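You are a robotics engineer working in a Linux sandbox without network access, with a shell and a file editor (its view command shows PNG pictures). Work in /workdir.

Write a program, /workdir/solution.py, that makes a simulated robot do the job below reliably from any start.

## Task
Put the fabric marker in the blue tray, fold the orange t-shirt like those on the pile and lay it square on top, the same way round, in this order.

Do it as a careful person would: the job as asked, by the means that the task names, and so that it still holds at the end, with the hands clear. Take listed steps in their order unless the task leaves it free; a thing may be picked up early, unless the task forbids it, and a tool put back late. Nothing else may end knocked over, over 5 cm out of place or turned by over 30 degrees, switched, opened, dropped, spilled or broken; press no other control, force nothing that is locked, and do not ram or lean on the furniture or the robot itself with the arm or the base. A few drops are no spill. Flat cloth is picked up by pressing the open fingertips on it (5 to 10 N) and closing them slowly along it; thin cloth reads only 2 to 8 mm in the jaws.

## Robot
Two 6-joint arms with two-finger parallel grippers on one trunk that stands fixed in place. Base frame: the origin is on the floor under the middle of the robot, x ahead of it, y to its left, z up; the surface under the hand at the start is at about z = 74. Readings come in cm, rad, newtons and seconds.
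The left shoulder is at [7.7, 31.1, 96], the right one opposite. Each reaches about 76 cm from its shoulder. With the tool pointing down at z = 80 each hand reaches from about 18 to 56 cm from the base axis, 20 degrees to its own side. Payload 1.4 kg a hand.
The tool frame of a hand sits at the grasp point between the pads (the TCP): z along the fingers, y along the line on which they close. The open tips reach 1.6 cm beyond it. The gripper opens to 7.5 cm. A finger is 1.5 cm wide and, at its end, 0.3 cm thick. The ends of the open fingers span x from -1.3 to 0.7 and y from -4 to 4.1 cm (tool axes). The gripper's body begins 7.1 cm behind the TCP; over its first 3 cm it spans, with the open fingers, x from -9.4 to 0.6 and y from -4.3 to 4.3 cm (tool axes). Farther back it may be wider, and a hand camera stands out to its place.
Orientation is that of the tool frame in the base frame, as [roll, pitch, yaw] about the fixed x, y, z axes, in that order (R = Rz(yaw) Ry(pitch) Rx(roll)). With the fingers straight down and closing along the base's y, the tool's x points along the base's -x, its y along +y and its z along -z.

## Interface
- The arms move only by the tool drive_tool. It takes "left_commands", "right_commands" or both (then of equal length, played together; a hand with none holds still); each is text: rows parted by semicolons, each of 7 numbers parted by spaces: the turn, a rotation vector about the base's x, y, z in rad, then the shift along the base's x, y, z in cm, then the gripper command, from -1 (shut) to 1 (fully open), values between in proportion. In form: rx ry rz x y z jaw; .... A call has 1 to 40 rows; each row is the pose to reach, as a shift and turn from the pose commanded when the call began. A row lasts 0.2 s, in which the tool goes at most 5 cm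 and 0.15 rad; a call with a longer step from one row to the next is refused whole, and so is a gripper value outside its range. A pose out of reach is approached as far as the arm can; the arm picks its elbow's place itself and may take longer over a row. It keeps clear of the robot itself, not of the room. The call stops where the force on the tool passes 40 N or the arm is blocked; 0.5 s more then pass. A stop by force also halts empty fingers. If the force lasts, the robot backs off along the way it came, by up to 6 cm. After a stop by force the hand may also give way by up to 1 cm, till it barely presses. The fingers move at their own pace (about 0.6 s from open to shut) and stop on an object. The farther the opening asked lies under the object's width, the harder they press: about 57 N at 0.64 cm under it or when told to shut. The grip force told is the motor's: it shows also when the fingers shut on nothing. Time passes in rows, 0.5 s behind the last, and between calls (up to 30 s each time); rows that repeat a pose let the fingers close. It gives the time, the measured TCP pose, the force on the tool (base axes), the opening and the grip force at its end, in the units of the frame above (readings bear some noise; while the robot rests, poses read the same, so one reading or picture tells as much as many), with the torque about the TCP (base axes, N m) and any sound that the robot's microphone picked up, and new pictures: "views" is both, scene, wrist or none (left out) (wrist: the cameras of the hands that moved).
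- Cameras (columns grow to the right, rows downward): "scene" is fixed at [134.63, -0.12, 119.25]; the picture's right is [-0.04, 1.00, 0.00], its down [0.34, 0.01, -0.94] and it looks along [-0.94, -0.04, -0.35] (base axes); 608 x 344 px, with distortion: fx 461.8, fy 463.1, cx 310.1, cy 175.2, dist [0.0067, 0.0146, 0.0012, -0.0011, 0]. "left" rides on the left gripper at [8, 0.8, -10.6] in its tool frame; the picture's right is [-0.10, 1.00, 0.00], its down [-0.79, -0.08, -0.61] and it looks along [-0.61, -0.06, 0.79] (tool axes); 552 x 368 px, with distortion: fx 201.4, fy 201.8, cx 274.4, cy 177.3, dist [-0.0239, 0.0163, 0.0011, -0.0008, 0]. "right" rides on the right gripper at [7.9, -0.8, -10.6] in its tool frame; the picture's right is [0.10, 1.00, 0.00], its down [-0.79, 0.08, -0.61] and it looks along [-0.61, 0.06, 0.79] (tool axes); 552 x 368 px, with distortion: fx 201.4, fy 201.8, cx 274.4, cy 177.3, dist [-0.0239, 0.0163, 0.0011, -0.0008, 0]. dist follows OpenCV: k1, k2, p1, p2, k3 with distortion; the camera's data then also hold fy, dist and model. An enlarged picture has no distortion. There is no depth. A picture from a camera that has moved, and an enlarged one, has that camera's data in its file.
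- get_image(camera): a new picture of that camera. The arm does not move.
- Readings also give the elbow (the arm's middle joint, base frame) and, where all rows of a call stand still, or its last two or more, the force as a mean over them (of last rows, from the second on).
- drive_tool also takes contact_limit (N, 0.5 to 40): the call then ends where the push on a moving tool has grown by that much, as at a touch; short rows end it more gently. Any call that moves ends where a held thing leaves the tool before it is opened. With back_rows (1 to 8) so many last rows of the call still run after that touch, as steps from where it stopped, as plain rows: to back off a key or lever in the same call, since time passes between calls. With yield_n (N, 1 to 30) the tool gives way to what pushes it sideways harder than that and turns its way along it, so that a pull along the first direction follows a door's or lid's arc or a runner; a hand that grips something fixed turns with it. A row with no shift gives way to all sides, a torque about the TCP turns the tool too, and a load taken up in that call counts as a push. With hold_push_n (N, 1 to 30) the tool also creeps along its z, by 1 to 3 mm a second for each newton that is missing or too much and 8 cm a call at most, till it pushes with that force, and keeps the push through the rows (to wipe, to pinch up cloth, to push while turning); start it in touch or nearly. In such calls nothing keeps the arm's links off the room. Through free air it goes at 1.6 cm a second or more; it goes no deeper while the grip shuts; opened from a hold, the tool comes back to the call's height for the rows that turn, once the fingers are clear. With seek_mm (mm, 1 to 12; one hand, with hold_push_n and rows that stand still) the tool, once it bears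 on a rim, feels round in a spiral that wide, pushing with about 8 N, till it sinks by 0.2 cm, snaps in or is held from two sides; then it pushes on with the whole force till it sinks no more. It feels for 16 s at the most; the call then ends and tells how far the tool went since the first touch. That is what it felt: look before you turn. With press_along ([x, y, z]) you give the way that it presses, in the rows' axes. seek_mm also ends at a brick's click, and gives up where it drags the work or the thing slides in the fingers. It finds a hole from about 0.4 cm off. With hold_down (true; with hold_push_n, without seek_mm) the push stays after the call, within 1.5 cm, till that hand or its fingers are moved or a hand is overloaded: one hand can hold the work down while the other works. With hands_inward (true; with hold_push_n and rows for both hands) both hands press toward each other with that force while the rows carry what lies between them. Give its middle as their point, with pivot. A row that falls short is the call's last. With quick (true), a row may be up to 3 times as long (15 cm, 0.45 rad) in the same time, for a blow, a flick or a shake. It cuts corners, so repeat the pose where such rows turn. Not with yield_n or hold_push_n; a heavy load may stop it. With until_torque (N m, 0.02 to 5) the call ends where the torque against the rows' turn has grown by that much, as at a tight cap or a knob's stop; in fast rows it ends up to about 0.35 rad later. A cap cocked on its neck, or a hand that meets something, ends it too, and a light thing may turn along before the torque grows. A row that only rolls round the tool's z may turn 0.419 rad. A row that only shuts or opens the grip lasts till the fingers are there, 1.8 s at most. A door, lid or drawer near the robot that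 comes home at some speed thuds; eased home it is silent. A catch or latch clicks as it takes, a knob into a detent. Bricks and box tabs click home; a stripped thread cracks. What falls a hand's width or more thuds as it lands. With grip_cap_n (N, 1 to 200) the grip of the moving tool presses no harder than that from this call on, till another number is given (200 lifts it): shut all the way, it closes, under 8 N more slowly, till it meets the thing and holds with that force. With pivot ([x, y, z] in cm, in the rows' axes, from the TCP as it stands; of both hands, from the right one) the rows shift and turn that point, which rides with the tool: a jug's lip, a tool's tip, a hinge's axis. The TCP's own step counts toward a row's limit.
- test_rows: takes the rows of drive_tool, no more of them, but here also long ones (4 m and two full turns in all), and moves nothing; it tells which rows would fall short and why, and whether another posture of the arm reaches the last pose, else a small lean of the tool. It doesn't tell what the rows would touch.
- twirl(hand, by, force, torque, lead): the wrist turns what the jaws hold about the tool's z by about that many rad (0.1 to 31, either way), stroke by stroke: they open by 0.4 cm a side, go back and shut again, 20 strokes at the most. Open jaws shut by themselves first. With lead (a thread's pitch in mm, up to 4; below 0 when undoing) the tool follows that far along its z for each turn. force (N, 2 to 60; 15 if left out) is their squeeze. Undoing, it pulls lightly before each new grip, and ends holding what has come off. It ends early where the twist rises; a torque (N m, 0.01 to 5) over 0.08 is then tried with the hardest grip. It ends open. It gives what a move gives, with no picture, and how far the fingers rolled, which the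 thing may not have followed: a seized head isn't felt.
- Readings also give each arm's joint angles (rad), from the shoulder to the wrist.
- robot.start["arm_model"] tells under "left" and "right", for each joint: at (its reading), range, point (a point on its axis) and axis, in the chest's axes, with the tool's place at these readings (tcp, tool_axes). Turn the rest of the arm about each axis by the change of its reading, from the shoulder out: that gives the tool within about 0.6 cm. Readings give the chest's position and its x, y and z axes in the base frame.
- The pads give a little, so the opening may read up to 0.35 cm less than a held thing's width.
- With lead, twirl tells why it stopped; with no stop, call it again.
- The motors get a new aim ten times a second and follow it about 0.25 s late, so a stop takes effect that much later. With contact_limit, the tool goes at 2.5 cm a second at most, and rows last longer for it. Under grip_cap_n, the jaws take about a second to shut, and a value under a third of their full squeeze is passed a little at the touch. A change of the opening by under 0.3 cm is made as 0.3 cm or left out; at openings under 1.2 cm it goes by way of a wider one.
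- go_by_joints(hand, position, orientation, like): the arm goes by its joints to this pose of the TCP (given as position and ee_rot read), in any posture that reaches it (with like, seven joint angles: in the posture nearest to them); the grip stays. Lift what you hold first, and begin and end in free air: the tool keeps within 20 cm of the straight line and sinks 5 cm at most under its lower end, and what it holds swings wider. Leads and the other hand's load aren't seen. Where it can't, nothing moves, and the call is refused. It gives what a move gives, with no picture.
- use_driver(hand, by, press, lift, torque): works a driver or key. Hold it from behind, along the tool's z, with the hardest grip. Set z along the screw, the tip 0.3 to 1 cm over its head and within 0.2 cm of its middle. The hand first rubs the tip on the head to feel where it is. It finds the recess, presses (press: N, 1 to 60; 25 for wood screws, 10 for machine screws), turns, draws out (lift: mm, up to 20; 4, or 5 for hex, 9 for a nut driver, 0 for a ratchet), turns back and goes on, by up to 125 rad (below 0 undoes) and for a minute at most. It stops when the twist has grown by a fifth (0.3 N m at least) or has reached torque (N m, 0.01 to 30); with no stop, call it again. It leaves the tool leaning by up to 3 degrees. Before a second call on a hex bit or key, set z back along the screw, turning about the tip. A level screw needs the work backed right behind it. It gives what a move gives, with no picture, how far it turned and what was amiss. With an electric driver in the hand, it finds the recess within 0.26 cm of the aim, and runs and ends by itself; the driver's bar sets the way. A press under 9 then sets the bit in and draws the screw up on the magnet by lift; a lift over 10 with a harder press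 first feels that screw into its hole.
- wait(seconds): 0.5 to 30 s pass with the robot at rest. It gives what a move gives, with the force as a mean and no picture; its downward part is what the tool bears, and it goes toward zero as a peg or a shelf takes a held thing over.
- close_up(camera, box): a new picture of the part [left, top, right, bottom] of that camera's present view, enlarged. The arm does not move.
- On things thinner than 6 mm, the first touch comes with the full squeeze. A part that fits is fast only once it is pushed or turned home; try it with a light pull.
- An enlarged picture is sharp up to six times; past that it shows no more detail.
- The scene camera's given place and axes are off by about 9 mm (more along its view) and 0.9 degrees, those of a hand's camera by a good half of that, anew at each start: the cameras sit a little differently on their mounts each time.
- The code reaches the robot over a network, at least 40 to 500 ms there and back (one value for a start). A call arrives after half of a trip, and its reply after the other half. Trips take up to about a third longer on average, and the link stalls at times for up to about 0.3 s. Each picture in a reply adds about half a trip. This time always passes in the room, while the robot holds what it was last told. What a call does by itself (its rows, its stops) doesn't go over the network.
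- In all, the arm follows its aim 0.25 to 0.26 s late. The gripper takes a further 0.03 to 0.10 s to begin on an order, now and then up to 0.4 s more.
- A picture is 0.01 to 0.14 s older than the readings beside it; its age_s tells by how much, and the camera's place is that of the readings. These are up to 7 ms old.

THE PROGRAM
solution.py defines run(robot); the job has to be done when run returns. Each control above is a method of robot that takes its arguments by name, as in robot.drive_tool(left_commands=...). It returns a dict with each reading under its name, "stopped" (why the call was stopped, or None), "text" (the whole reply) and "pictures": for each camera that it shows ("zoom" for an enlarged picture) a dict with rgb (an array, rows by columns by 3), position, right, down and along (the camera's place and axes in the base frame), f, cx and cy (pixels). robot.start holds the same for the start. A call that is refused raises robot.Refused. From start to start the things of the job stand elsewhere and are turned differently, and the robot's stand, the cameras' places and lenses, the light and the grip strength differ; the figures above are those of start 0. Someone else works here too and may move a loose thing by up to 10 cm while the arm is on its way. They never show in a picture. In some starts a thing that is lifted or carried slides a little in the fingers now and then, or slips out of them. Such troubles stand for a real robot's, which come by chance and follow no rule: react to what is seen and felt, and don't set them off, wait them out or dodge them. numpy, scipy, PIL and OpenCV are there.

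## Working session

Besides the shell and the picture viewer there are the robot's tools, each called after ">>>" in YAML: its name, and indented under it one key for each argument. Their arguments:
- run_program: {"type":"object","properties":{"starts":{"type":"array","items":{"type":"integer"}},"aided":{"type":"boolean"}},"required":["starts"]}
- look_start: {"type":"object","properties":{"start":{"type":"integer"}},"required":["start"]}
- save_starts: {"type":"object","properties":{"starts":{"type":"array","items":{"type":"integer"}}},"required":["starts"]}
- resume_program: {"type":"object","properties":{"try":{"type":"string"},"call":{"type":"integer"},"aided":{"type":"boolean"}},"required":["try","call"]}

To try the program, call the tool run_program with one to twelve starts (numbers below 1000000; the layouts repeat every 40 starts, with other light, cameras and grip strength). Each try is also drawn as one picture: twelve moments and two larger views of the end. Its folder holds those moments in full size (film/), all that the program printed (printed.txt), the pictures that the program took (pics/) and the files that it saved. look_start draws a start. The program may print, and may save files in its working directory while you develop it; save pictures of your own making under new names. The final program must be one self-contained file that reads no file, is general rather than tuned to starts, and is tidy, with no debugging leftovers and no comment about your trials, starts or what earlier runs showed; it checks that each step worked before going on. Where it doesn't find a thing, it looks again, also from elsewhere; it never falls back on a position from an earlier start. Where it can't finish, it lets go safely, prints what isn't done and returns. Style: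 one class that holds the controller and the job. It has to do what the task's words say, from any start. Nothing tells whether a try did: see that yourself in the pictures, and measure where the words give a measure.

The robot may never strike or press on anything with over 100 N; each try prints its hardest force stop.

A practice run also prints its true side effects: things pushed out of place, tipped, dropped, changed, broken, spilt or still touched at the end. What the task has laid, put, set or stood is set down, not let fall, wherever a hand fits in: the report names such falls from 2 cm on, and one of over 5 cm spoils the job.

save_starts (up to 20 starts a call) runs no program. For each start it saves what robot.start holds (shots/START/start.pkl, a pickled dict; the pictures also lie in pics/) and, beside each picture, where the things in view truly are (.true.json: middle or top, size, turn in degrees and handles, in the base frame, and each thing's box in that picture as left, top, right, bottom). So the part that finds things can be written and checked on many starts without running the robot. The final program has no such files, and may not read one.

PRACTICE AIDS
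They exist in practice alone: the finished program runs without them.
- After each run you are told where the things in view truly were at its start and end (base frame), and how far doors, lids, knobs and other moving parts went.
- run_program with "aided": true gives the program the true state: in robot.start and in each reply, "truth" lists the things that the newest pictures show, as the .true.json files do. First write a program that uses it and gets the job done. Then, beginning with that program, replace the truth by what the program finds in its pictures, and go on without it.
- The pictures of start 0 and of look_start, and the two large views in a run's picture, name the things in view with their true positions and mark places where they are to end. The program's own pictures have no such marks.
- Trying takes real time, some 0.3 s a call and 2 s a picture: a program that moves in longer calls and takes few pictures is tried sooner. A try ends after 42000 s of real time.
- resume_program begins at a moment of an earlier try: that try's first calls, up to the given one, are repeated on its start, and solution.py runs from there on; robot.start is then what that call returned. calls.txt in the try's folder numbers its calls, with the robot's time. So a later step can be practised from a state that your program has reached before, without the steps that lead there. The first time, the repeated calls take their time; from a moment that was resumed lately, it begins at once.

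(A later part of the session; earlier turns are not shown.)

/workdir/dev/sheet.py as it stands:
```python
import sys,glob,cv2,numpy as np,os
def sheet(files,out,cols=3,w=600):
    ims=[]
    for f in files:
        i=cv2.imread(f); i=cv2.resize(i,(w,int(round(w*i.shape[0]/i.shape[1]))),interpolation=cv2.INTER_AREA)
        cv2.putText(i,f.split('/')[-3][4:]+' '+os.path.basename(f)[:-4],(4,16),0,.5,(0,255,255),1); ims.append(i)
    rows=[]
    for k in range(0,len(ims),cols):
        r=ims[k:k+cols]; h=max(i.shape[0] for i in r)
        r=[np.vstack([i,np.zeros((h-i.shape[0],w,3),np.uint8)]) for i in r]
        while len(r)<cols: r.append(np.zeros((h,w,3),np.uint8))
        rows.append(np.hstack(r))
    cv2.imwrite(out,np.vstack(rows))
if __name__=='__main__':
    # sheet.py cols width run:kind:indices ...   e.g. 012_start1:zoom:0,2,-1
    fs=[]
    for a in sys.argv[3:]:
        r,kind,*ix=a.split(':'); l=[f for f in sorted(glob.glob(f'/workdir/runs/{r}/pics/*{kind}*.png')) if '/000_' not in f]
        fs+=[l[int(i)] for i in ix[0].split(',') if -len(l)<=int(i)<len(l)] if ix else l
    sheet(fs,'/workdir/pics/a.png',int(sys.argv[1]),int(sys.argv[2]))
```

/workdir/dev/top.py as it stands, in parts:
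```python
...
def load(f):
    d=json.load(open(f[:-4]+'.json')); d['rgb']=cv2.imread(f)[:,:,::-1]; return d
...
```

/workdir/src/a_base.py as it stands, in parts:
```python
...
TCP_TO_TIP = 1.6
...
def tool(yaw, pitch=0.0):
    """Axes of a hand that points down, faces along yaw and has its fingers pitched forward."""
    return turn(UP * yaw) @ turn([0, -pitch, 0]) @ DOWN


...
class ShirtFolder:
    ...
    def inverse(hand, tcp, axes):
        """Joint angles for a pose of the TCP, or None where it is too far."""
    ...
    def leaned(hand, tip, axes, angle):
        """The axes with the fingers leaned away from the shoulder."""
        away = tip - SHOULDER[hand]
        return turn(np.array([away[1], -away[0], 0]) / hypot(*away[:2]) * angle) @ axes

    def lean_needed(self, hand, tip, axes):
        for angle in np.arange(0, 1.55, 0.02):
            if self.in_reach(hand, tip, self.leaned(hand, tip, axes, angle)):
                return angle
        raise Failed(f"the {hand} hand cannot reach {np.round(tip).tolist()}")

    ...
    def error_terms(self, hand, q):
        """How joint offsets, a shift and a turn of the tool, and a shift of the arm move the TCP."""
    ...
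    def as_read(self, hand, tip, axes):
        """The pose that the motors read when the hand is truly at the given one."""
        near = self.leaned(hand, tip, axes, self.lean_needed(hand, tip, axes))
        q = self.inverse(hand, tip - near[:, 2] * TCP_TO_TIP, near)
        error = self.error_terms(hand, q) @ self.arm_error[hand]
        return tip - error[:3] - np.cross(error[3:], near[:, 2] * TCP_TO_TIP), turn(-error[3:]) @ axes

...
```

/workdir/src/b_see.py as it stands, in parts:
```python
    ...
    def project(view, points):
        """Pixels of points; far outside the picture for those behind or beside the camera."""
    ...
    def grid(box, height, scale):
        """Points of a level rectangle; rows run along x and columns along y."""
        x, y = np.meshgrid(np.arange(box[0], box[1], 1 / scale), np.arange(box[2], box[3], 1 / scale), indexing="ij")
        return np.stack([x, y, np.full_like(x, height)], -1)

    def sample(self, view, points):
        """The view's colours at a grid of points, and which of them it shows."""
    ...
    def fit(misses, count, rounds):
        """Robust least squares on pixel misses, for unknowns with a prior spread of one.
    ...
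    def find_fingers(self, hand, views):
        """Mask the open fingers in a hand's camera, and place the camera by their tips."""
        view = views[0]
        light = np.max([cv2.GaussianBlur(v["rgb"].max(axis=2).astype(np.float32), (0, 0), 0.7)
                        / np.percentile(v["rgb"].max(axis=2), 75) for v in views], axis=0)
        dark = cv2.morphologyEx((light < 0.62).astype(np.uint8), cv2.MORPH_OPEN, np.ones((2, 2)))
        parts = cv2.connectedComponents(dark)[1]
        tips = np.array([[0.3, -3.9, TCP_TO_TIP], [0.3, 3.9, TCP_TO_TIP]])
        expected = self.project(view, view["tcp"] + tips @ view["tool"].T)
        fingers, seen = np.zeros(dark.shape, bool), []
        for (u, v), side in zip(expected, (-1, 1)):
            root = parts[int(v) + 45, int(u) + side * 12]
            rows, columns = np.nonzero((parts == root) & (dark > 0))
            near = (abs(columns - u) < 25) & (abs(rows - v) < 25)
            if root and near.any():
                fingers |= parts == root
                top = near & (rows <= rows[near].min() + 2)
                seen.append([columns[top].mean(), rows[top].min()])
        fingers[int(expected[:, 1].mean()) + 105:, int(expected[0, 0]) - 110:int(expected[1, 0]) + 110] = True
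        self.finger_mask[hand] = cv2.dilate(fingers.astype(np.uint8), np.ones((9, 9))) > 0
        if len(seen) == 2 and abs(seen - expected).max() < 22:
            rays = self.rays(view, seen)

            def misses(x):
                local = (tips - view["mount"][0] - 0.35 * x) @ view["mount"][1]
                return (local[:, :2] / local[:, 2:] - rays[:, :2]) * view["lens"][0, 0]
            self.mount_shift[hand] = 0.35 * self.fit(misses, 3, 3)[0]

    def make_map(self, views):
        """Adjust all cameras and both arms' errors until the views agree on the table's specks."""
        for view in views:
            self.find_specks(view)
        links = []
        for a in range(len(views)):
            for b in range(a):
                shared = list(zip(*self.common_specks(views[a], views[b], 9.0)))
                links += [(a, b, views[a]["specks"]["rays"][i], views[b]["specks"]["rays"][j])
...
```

View /workdir/pics/a.png

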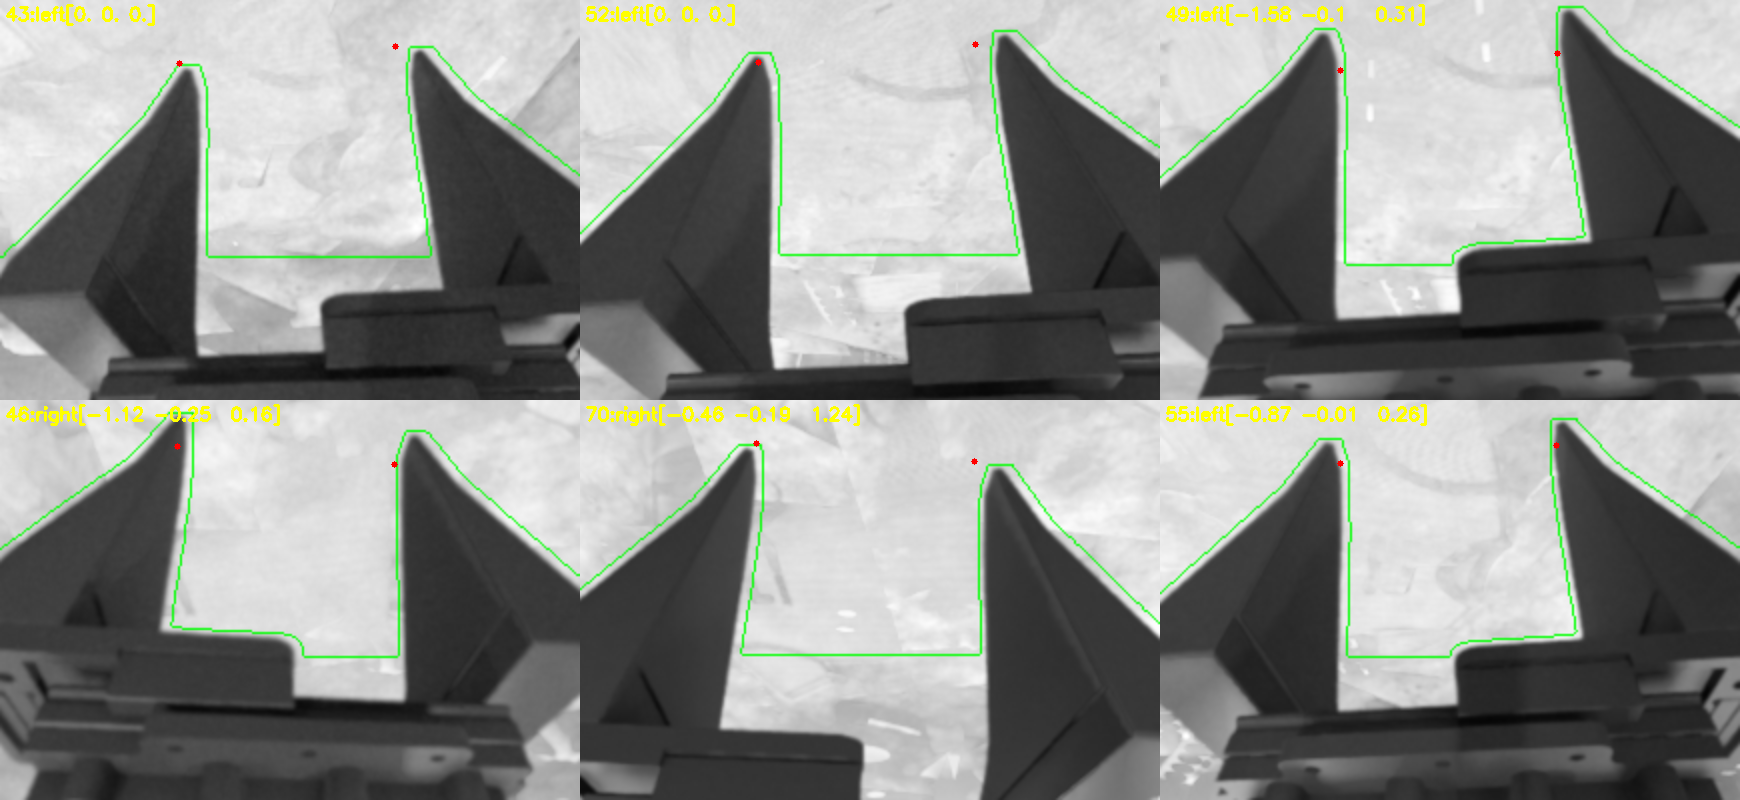

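```bash
cd /workdir && python3 - <<'E'
import re
s=open('src/b_see.py').read()
a=s.index('        parts = cv2.connectedComponents(dark)[1]'); b=s.index('    def make_map')
s=s[:a]+'''        tips = np.array([[0.3, -3.9, TCP_TO_TIP], [0.3, 3.9, TCP_TO_TIP]])
        expected = self.project(view, view["tcp"] + tips @ view["tool"].T)
        middle, level = expected.mean(axis=0).astype(int)
        dark[:level - 50] = 0
        dark[level + 125:, middle - 110:middle + 110] = 1
        parts = cv2.connectedComponents(dark)[1]
        gripper = np.logical_or.accumulate(parts == parts[-1, middle], axis=0)
        self.finger_mask[hand] = cv2.dilate(gripper.astype(np.uint8), np.ones((9, 9))) > 0
        tops, seen = (~gripper).sum(axis=0), []
        for u in expected[:, 0].astype(int):
            columns = np.arange(u - 40, u + 41)
            seen.append([columns[tops[columns] <= tops[columns].min() + 2].mean(), tops[columns].min()])
        offsets = seen - expected
        if abs(offsets).max() < 38 and abs(offsets[0] - offsets[1]).max() < 20:
            rays = self.rays(view, seen)

            def misses(x):
                local = (tips - view["mount"][0] - 0.5 * x) @ view["mount"][1]
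                return (local[:, :2] / local[:, 2:] - rays[:, :2]) * view["lens"][0, 0]
            self.mount_shift[hand] = 0.5 * self.fit(misses, 3, 3)[0]

'''+s[b:]
open('src/b_see.py','w').write(s)
E
cat > dev/off.py <<'E'
"""offline helpers: rebuild a survey from a run's raw.pkl"""
import sys,pickle,cv2,numpy as np,json,glob,types,os
np.set_printoptions(precision=2,suppress=True,linewidth=200)
def module():
    m=types.ModuleType('S'); src=''.join(open(f).read() for f in sorted(glob.glob('/workdir/src/*.py'))); exec(compile(src,'S','exec'),m.__dict__); return m
S=module()
class R: pass
def truth(k):
    o={}
    for f in glob.glob(f'/workdir/shots/{k%40}/pics/*.true.json'):
        d=json.load(open(f)); d=d if isinstance(d,list) else d.get('things',d)
        for t in d: o.setdefault(t['name'],[]).append(t)
    return o
def survey(k,run='014',fresh=False):
    r=R(); r.start=pickle.load(open(f'/workdir/shots/{k%40}/start.pkl','rb')); j=S.ShirtFolder(r)
    c=f'/tmp/sv_{run}_{k}.pkl'
    if os.path.exists(c) and not fresh:
        d,v=pickle.load(open(c,'rb')); j.__dict__.update(d); return j,v
    v,_,_=pickle.load(open(f'/workdir/runs/{run}_start{k}/raw.pkl','rb'))
    for h in S.HANDS: j.find_fingers(h,[x for x in v if x['camera']==h])
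    j.make_map(v); pickle.dump(({a:b for a,b in j.__dict__.items() if a not in('robot','sift')},v),open(c,'wb')); return j,v
KS=[40,43,46,49,52,55,58,61,64,67,70,73]
def show(ims,cols,out='/workdir/pics/a.png'):
    ims=[np.clip(i,0,255).astype(np.uint8) for i in ims]; ims=[np.dstack([i]*3) if i.ndim==2 else i for i in ims]
    h=max(i.shape[0] for i in ims); w=max(i.shape[1] for i in ims)
    ims=[np.pad(i,((0,h-i.shape[0]+2),(0,w-i.shape[1]+2),(0,0))) for i in ims]
    while len(ims)%cols: ims.append(ims[0]*0)
    cv2.imwrite(out,np.vstack([np.hstack(ims[i:i+cols]) for i in range(0,len(ims),cols)])[:,:,::-1])
E
python3 - <<'E'
import sys; sys.path.insert(0,'dev')
from off import *
for k in KS:
    j,v=survey(k,fresh=True); print(k,j.mount_shift,len(j.map_views),[ (j.arm_error[h]*j.ERROR_SPREAD)[[3,4,5,12,13,14]] for h in S.HANDS])
print(truth(3))
j,v=survey(43)
show([(lambda c,s:(c*s[...,None])[::-1,::-1])(*j.sample(x,j.grid(S.BENCH,74.3,4))) for x in v],4)
E
```

```text
40 {'left': array([-0.18,  0.32,  0.42]), 'right': array([-0.33, -0.32, -0.3 ])} 12 [array([-0.02, -0.03, -0.04, -0.25,  0.89,  0.12]), array([-0.01,  0.03,  0.01, -0.42,  0.06,  0.14])]
43 {'left': array([-0.18, -0.56,  0.88]), 'right': array([0.24, 0.47, 0.09])} 12 [array([-0.13, -0.01, -0.06, -1.95,  0.67,  0.22]), array([-0.  ,  0.02, -0.01,  1.15,  0.05,  0.12])]
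46 {'left': array([-0.53, -0.07,  0.03]), 'right': array([-1.27, -0.26,  0.38])} 11 [array([0.04, 0.03, 0.03, 0.67, 0.21, 0.3 ]), array([ 0.03,  0.01,  0.02,  0.61, -0.38,  0.43])]
49 {'left': array([-1.74, -0.13,  0.55]), 'right': array([0.23, 0.01, 0.38])} 12 [array([ 0.06, -0.03,  0.02,  1.8 ,  0.27, -0.  ]), array([-0.09, -0.01, -0.03, -1.98, -0.24,  0.25])]
52 {'left': array([-0.82, -0.54,  1.1 ]), 'right': array([-0.12,  0.01,  0.69])} 12 [array([ 0.03,  0.01,  0.02,  0.3 ,  0.03, -0.03]), array([ 0.03,  0.01, -0.04,  0.26,  0.13,  0.23])]
55 {'left': array([-0.99, -0.01,  0.44]), 'right': array([-0.63,  0.41,  0.1 ])} 12 [array([-0.07,  0.02, -0.12, -1.1 , -0.14,  0.06]), array([-0.05, -0.  , -0.  , -1.02, -0.01,  0.08])]
58 {'left': array([-0.72,  0.6 ,  0.21]), 'right': array([ 0.02,  0.27, -0.02])} 12 [array([ 0.  ,  0.02,  0.03, -0.23,  0.4 ,  0.23]), array([ 0.05,  0.01,  0.09,  1.1 , -0.07,  0.23])]
61 {'left': array([-0.15, -0.16,  0.65]), 'right': array([-0.22, -0.04,  0.39])} 12 [array([ 0.02, -0.03,  0.04,  0.99,  0.09,  0.1 ]), array([-0.05, -0.01,  0.02, -1.09, -0.29,  0.09])]
64 {'left': array([ 0.73, -0.05, -0.4 ]), 'right': array([-0.03,  0.07,  0.34])} 11 [array([ 0.02, -0.01,  0.  ,  0.54,  0.09,  0.38]), array([-0.04,  0.02, -0.09, -0.94,  0.03,  0.07])]
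67 {'left': array([-0.58, -0.31,  0.73]), 'right': array([-0.02, -0.74, -0.22])} 12 [array([ 0.04, -0.01, -0.02,  0.93,  0.5 ,  0.17]), array([-0.  , -0.02, -0.  , -0.45,  0.13,  0.32])]
70 {'left': array([-0.03, -0.37,  0.21]), 'right': array([-0.66, -0.18,  1.56])} 12 [array([-0.01, -0.03, -0.03,  0.16,  0.29,  0.2 ]), array([-0.06, -0.03,  0.01, -0.94, -0.25,  0.03])]
73 {'left': array([-0.52,  0.17,  0.56]), 'right': array([-0.15, -0.02,  0.14])} 12 [array([ 0.03,  0.03, -0.01,  1.2 ,  0.05,  0.14]), array([-0.04, -0.04,  0.05, -0.97,  0.24,  0.36])]
{'fabric marker': [{'name': 'fabric marker', 'centre': [37.6, 32.4, 74.8], 'size': [13.6, 2.0, 1.7], 'yaw': 11.0, 'tilt': 0, 'foot_top_z': [74.0, 75.7], 'box': [451, 151, 498, 178]}, {'name': 'fabric marker', 'centre': [37.6, 32.4, 74.8], 'size': [13.6, 2.0, 1.7], 'yaw': 11.0, 'tilt': 0, 'foot_top_z': [74.0, 75.7], 'box': [548, 136, 563, 158]}, {'name': 'fabric marker', 'centre': [37.6, 32.4, 74.8], 'size': [13.6, 2.0, 1.7], 'yaw': 11.0, 'tilt': 0, 'foot_top_z': [74.0, 75.7], 'box': [399, 106, 424, 170]}], 'blue tray': [{'name': 'blue tray', 'top': [60.4, -40.7, 74.4], 'size': [17.0, 7.0], 'yaw': -66.0}, {'name': 'blue tray', 'centre': [60.4, -40.7, 75.5], 'size': [20.0, 10.0, 3.0], 'yaw': -66.0, 'tilt': 0, 'foot_top_z': [74.0, 77.0], 'box': [112, 244, 256, 346]}, {'name': 'blue tray', 'top': [60.4, -40.7, 74.4], 'size': [17.0, 7.0], 'yaw': -66.0}, {'name': 'blue tray', 'centre': [60.4, -40.7, 75.5], 'size': [20.0, 10.0, 3.0], 'yaw': -66.0, 'tilt': 0, 'foot_top_z': [74.0, 77.0], 'box': [92, 162, 198, 227]}, {'name': 'blue tray', 'top': [60.4, -40.7, 74.4], 'size': [17.0, 7.0], 'yaw': -66.0}, {'name': 'blue tray', 'centre': [60.4, -40.7, 75.5], 'size': [20.0, 10.0, 3.0], 'yaw': -66.0, 'tilt': 0, 'foot_top_z': [74.0, 77.0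], 'box': [88, 181, 160, 218]}], 'orange t-shirt': [{'name': 'orange t-shirt', 'centre': [42.8, 1.0, 74.2], 'corners': [[52.5, 27.0, 74.3], [18.5, 16.0, 74.2], [20.9, -17.2, 74.2], [56.0, -23.3, 74.3]], 'top_z': 74.8, 'own_corners': [[18.5, 16.0, 74.2], [20.9, -17.2, 74.2], [56.0, -23.3, 74.3], [52.5, 27.0, 74.3]], 'lies_open': 1.0, 'neck': [63.1, 2.5, 74.2], 'box': [266, 145, 496, 262]}, {'name': 'orange t-shirt', 'centre': [42.8, 1.0, 74.2], 'corners': [[52.5, 27.0, 74.3], [18.5, 16.0, 74.2], [20.9, -17.2, 74.2], [56.0, -23.3, 74.3]], 'top_z': 74.8, 'own_corners': [[18.5, 16.0, 74.2], [20.9, -17.2, 74.2], [56.0, -23.3, 74.3], [52.5, 27.0, 74.3]], 'lies_open': 1.0, 'neck': [63.1, 2.5, 74.2], 'box': [239, -27, 577, 217]}, {'name': 'orange t-shirt', 'centre': [42.8, 1.0, 74.2], 'corners': [[52.5, 27.0, 74.3], [18.5, 16.0, 74.2], [20.9, -17.2, 74.2], [56.0, -23.3, 74.3]], 'top_z': 74.8, 'own_corners': [[18.5, 16.0, 74.2], [20.9, -17.2, 74.2], [56.0, -23.3, 74.3], [52.5, 27.0, 74.3]], 'lies_open': 1.0, 'neck': [63.1, 2.5, 74.2], 'box': [130, 19, 366, 214]}], 'folded orange t-shirt': [{'name': 'folded orange t-shirt', 'centre': [30.8, -32.2, 79.2], 'size': [18.9, 22.9, 2.1], 'yaw': -92.0, 'tilt': 0, 'foot_top_z': [78.2, 80.2], 'box': [167, 152, 258, 211]}, {'name': 'folded orange t-shirt', 'centre': [30.7, -32.3, 77.1], 'size': [18.9, 22.9, 2.1], 'yaw': -91.0, 'tilt': 0, 'foot_top_z': [75.8, 78.3], 'box': [171, 191, 260, 218]}, {'name': 'folded orange t-shirt', 'centre': [31.2, -33.1, 75.0], 'size': [18.9, 22.9, 2.1], 'yaw': -93.0, 'tilt': 0, 'foot_top_z': [73.8, 76.2], 'box': [167, 202, 257, 229]}, {'name': 'folded orange t-shirt', 'centre': [30.8, -32.2, 79.2], 'size': [18.9, 22.9, 2.1], 'yaw': -92.0, 'tilt': 0, 'foot_top_z': [78.2, 80.2], 'box': [38, -20, 241, 123]}, {'name':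 'folded orange t-shirt', 'centre': [30.7, -32.3, 77.1], 'size': [18.9, 22.9, 2.1], 'yaw': -91.0, 'tilt': 0, 'foot_top_z': [75.8, 78.3], 'box': [238, -13, 244, 101]}, {'name': 'folded orange t-shirt', 'centre': [31.2, -33.1, 75.0], 'size': [18.9, 22.9, 2.1], 'yaw': -93.0, 'tilt': 0, 'foot_top_z': [73.8, 76.2]}, {'name': 'folded orange t-shirt', 'centre': [30.8, -32.2, 79.2], 'size': [18.9, 22.9, 2.1], 'yaw': -92.0, 'tilt': 0, 'foot_top_z': [78.2, 80.2], 'box': [-22, 37, 136, 163]}, {'name': 'folded orange t-shirt', 'centre': [30.7, -32.3, 77.1], 'size': [18.9, 22.9, 2.1], 'yaw': -91.0, 'tilt': 0, 'foot_top_z': [75.8, 78.3], 'box': [-23, 30, 140, 151]}, {'name': 'folded orange t-shirt', 'centre': [31.2, -33.1, 75.0], 'size': [18.9, 22.9, 2.1], 'yaw': -93.0, 'tilt': 0, 'foot_top_z': [73.8, 76.2], 'box': [75, 43, 144, 152]}]}
```

View /workdir/pics/a.png

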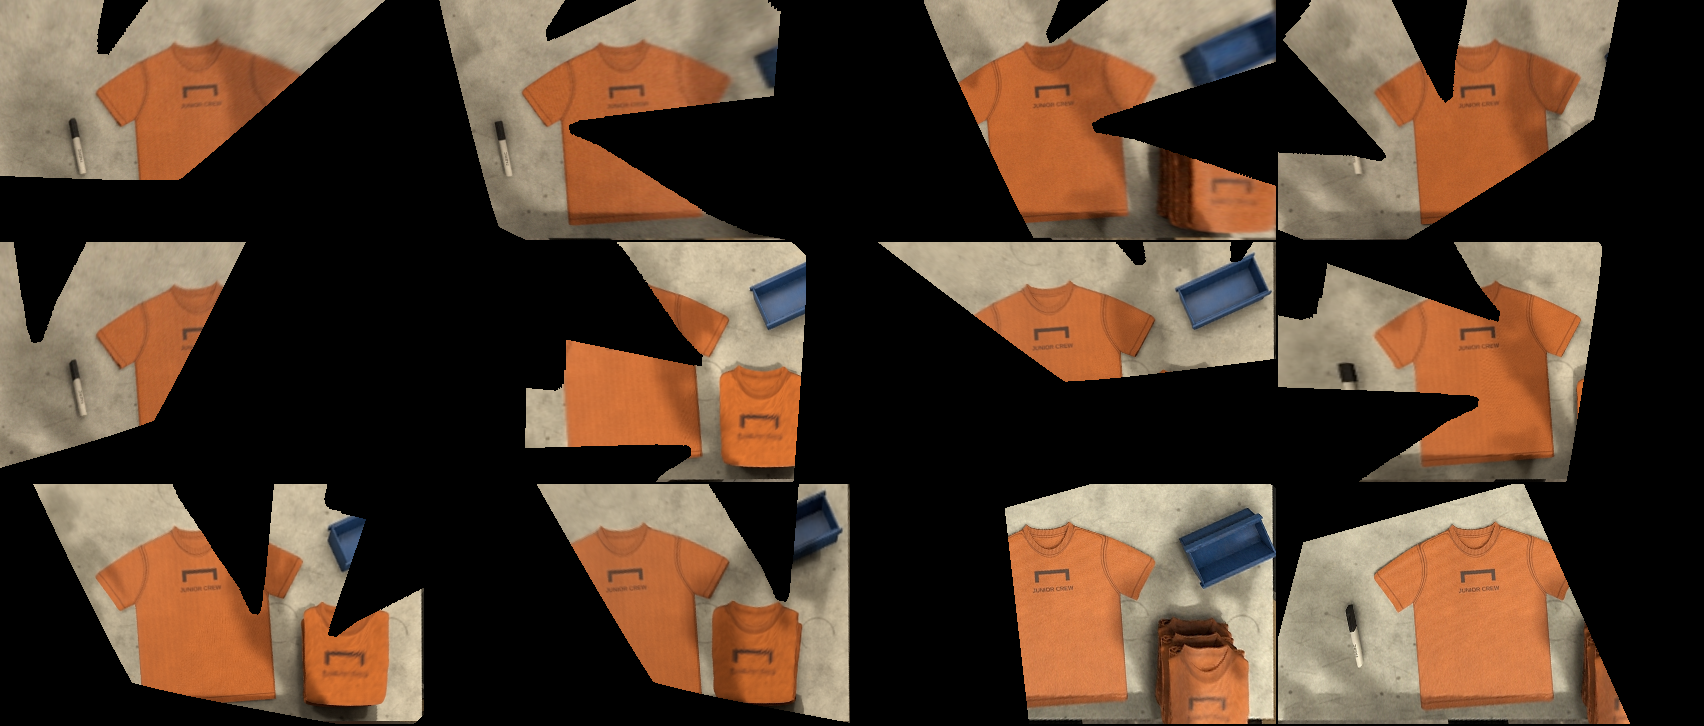

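```bash
cd /workdir && python3 - <<'E'
import sys; sys.path.insert(0,'dev')
from off import *
j,v=survey(43)
for tip,yaw,p in (((50,33,88),-.2,.1),((58,12,86),.07,.42),((30,25,90),-1.2,0)):
    tip=np.array(tip,float); a=S.tool(yaw,p); t,r=j.as_read('left',tip,a); l=j.lean_needed('left',t,r); r2=j.leaned('left',t,r,l)
    q=j.inverse('left',t-r2[:,2]*1.6,r2); print(t,l,q, j.error_terms('left',q)@j.arm_error['left'])
print((j.arm_error['left']*j.ERROR_SPREAD).round(3))
for x in v[:5]: print(x['tcp']+x['tool'][:,2]*1.6, j.inverse('left',x['tcp'],x['tool']))
for f in sorted(glob.glob('runs/014_start43/pics/*left.json'))[-2:]:
    d=json.load(open(f)); R=np.array([d['right'],d['down'],d['along']]).T@v[0]['mount'][1].T; u,_,vt=np.linalg.svd(R); R=u@vt; p=np.array(d['position'])-R@v[0]['mount'][0]; print(f,p+1.6*R[:,2],j.inverse('left',p,R))
s=pickle.load(open('shots/3/start.pkl','rb')); print(s['arm_model']['left'])
E
```

```text
[48.67 32.34 87.59] 0.0 [ 0.03  0.91  0.87  1.4  -0.    0.29] [ 1.03  0.6  -0.03 -0.01 -0.14  0.07]
[56.88 12.74 84.57] 0.02 [-0.37  1.15  0.52  1.21  0.19 -0.34] [ 0.95 -0.68  0.93 -0.09 -0.13  0.06]
[28.99 25.5  89.88] 0.0 [-0.36  0.12  1.99  1.17  0.02  0.91] [ 0.72 -0.41 -0.26 -0.06 -0.13  0.07]
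[ 0.01 -0.01 -0.01 -0.13 -0.01 -0.06  0.2   0.04 -0.06  0.01 -0.   -0.   -1.95  0.67  0.22]
[33.19 37.92 98.09] [ 0.27  0.05  1.69  1.25 -0.04  0.27]
[45.81 31.94 96.03] [-0.06  0.54  1.15  1.43  0.    1.24]
[42.84 13.96 96.01] [-0.46  0.62  1.02  1.44 -0.03  0.64]
[31.04 13.94 94.94] [-0.4   0.23  1.65  1.32 -0.08 -0.99]
[26.85 45.18 99.13] [0.58 0.11 1.6  1.43 0.01 0.27]
runs/014_start43/pics/022_left.json [48.41 32.93 88.76] [ 0.04  0.9   0.83  1.45 -0.    0.31]
runs/014_start43/pics/025_left.json [56.01 13.44 83.63] [-0.36  1.16  0.53  1.24  0.19 -0.32]
{'at': [0.68626, 0.13317, 0.0, 1.56137, 1.46276, 1.55701, 0.67946], 'range': [[-2.58309, 3.01942], [-1.53589, 2.05949], [0.0, 0.0], [0.03491, 3.05433], [-1.53589, 1.53589], [0.03491, 3.10669], [-2.05949, 2.05949]], 'point': [[6.0, 30.0, -4.09], [7.55, 28.73, 0.0], [7.55, 28.73, 0.0], [10.26, 26.51, 26.17], [29.64, 10.63, 29.1], [32.61, 8.21, 21.64], [29.48, 10.71, 18.17]], 'axis': [[0.0, 0.0, -1.0], [0.6337, 0.7736, 0.0], [0.0, 0.0, 0.0], [0.6337, 0.7736, 0.0], [0.6337, 0.7736, 0.0], [0.7735, -0.6336, -0.0157], [0.0208, 0.0007, 0.9998]], 'slides': [False, False, False, False, False, False, False], 'tcp': [24.8, 10.73, 5.16], 'tool_axes': [[-0.9998, 0.0067, 0.0208], [0.0067, 1.0, -0.0008], [-0.0208, -0.0007, -0.9998]]}
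```

```bash
cd /workdir && python3 dev/sheet.py 5 380 012_start10:zoom:1,2,3,4,5 012_start1:zoom:1,2,3,4,5 012_start12:zoom:1,2,3,4,5 012_start19:zoom:1,2,3,4,5
```

```text
(no output)
```

View /workdir/pics/a.png

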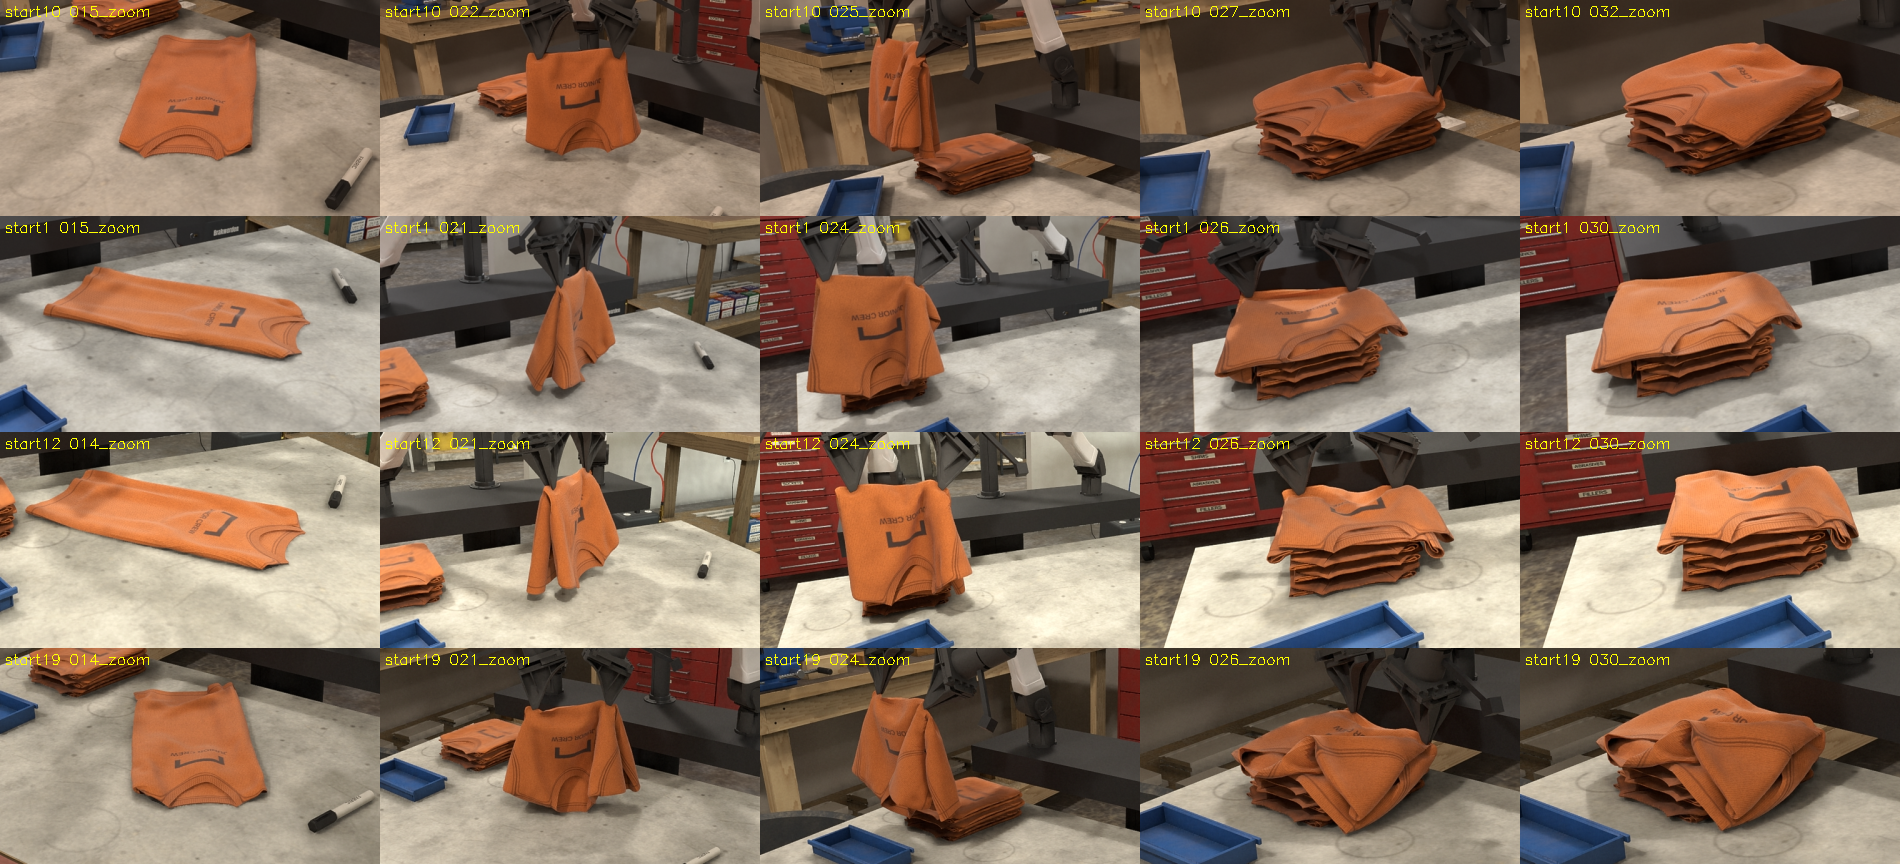

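```bash
cd /workdir && python3 - <<'E'
import sys; sys.path.insert(0,'dev')
from off import *
ims=[]
for k in KS:
    j,v=survey(k); c=truth(k)['fabric marker'][0]['centre']; g=j.grid((c[0]-9,c[0]+9,c[1]-7,c[1]+7),74.9,10)
    for i in (0,4,11):
        col,s=j.sample(v[i],g); ims.append((col*s[...,None])[::-1,::-1])
show(ims,12)
E
```

```text
(no output)
```

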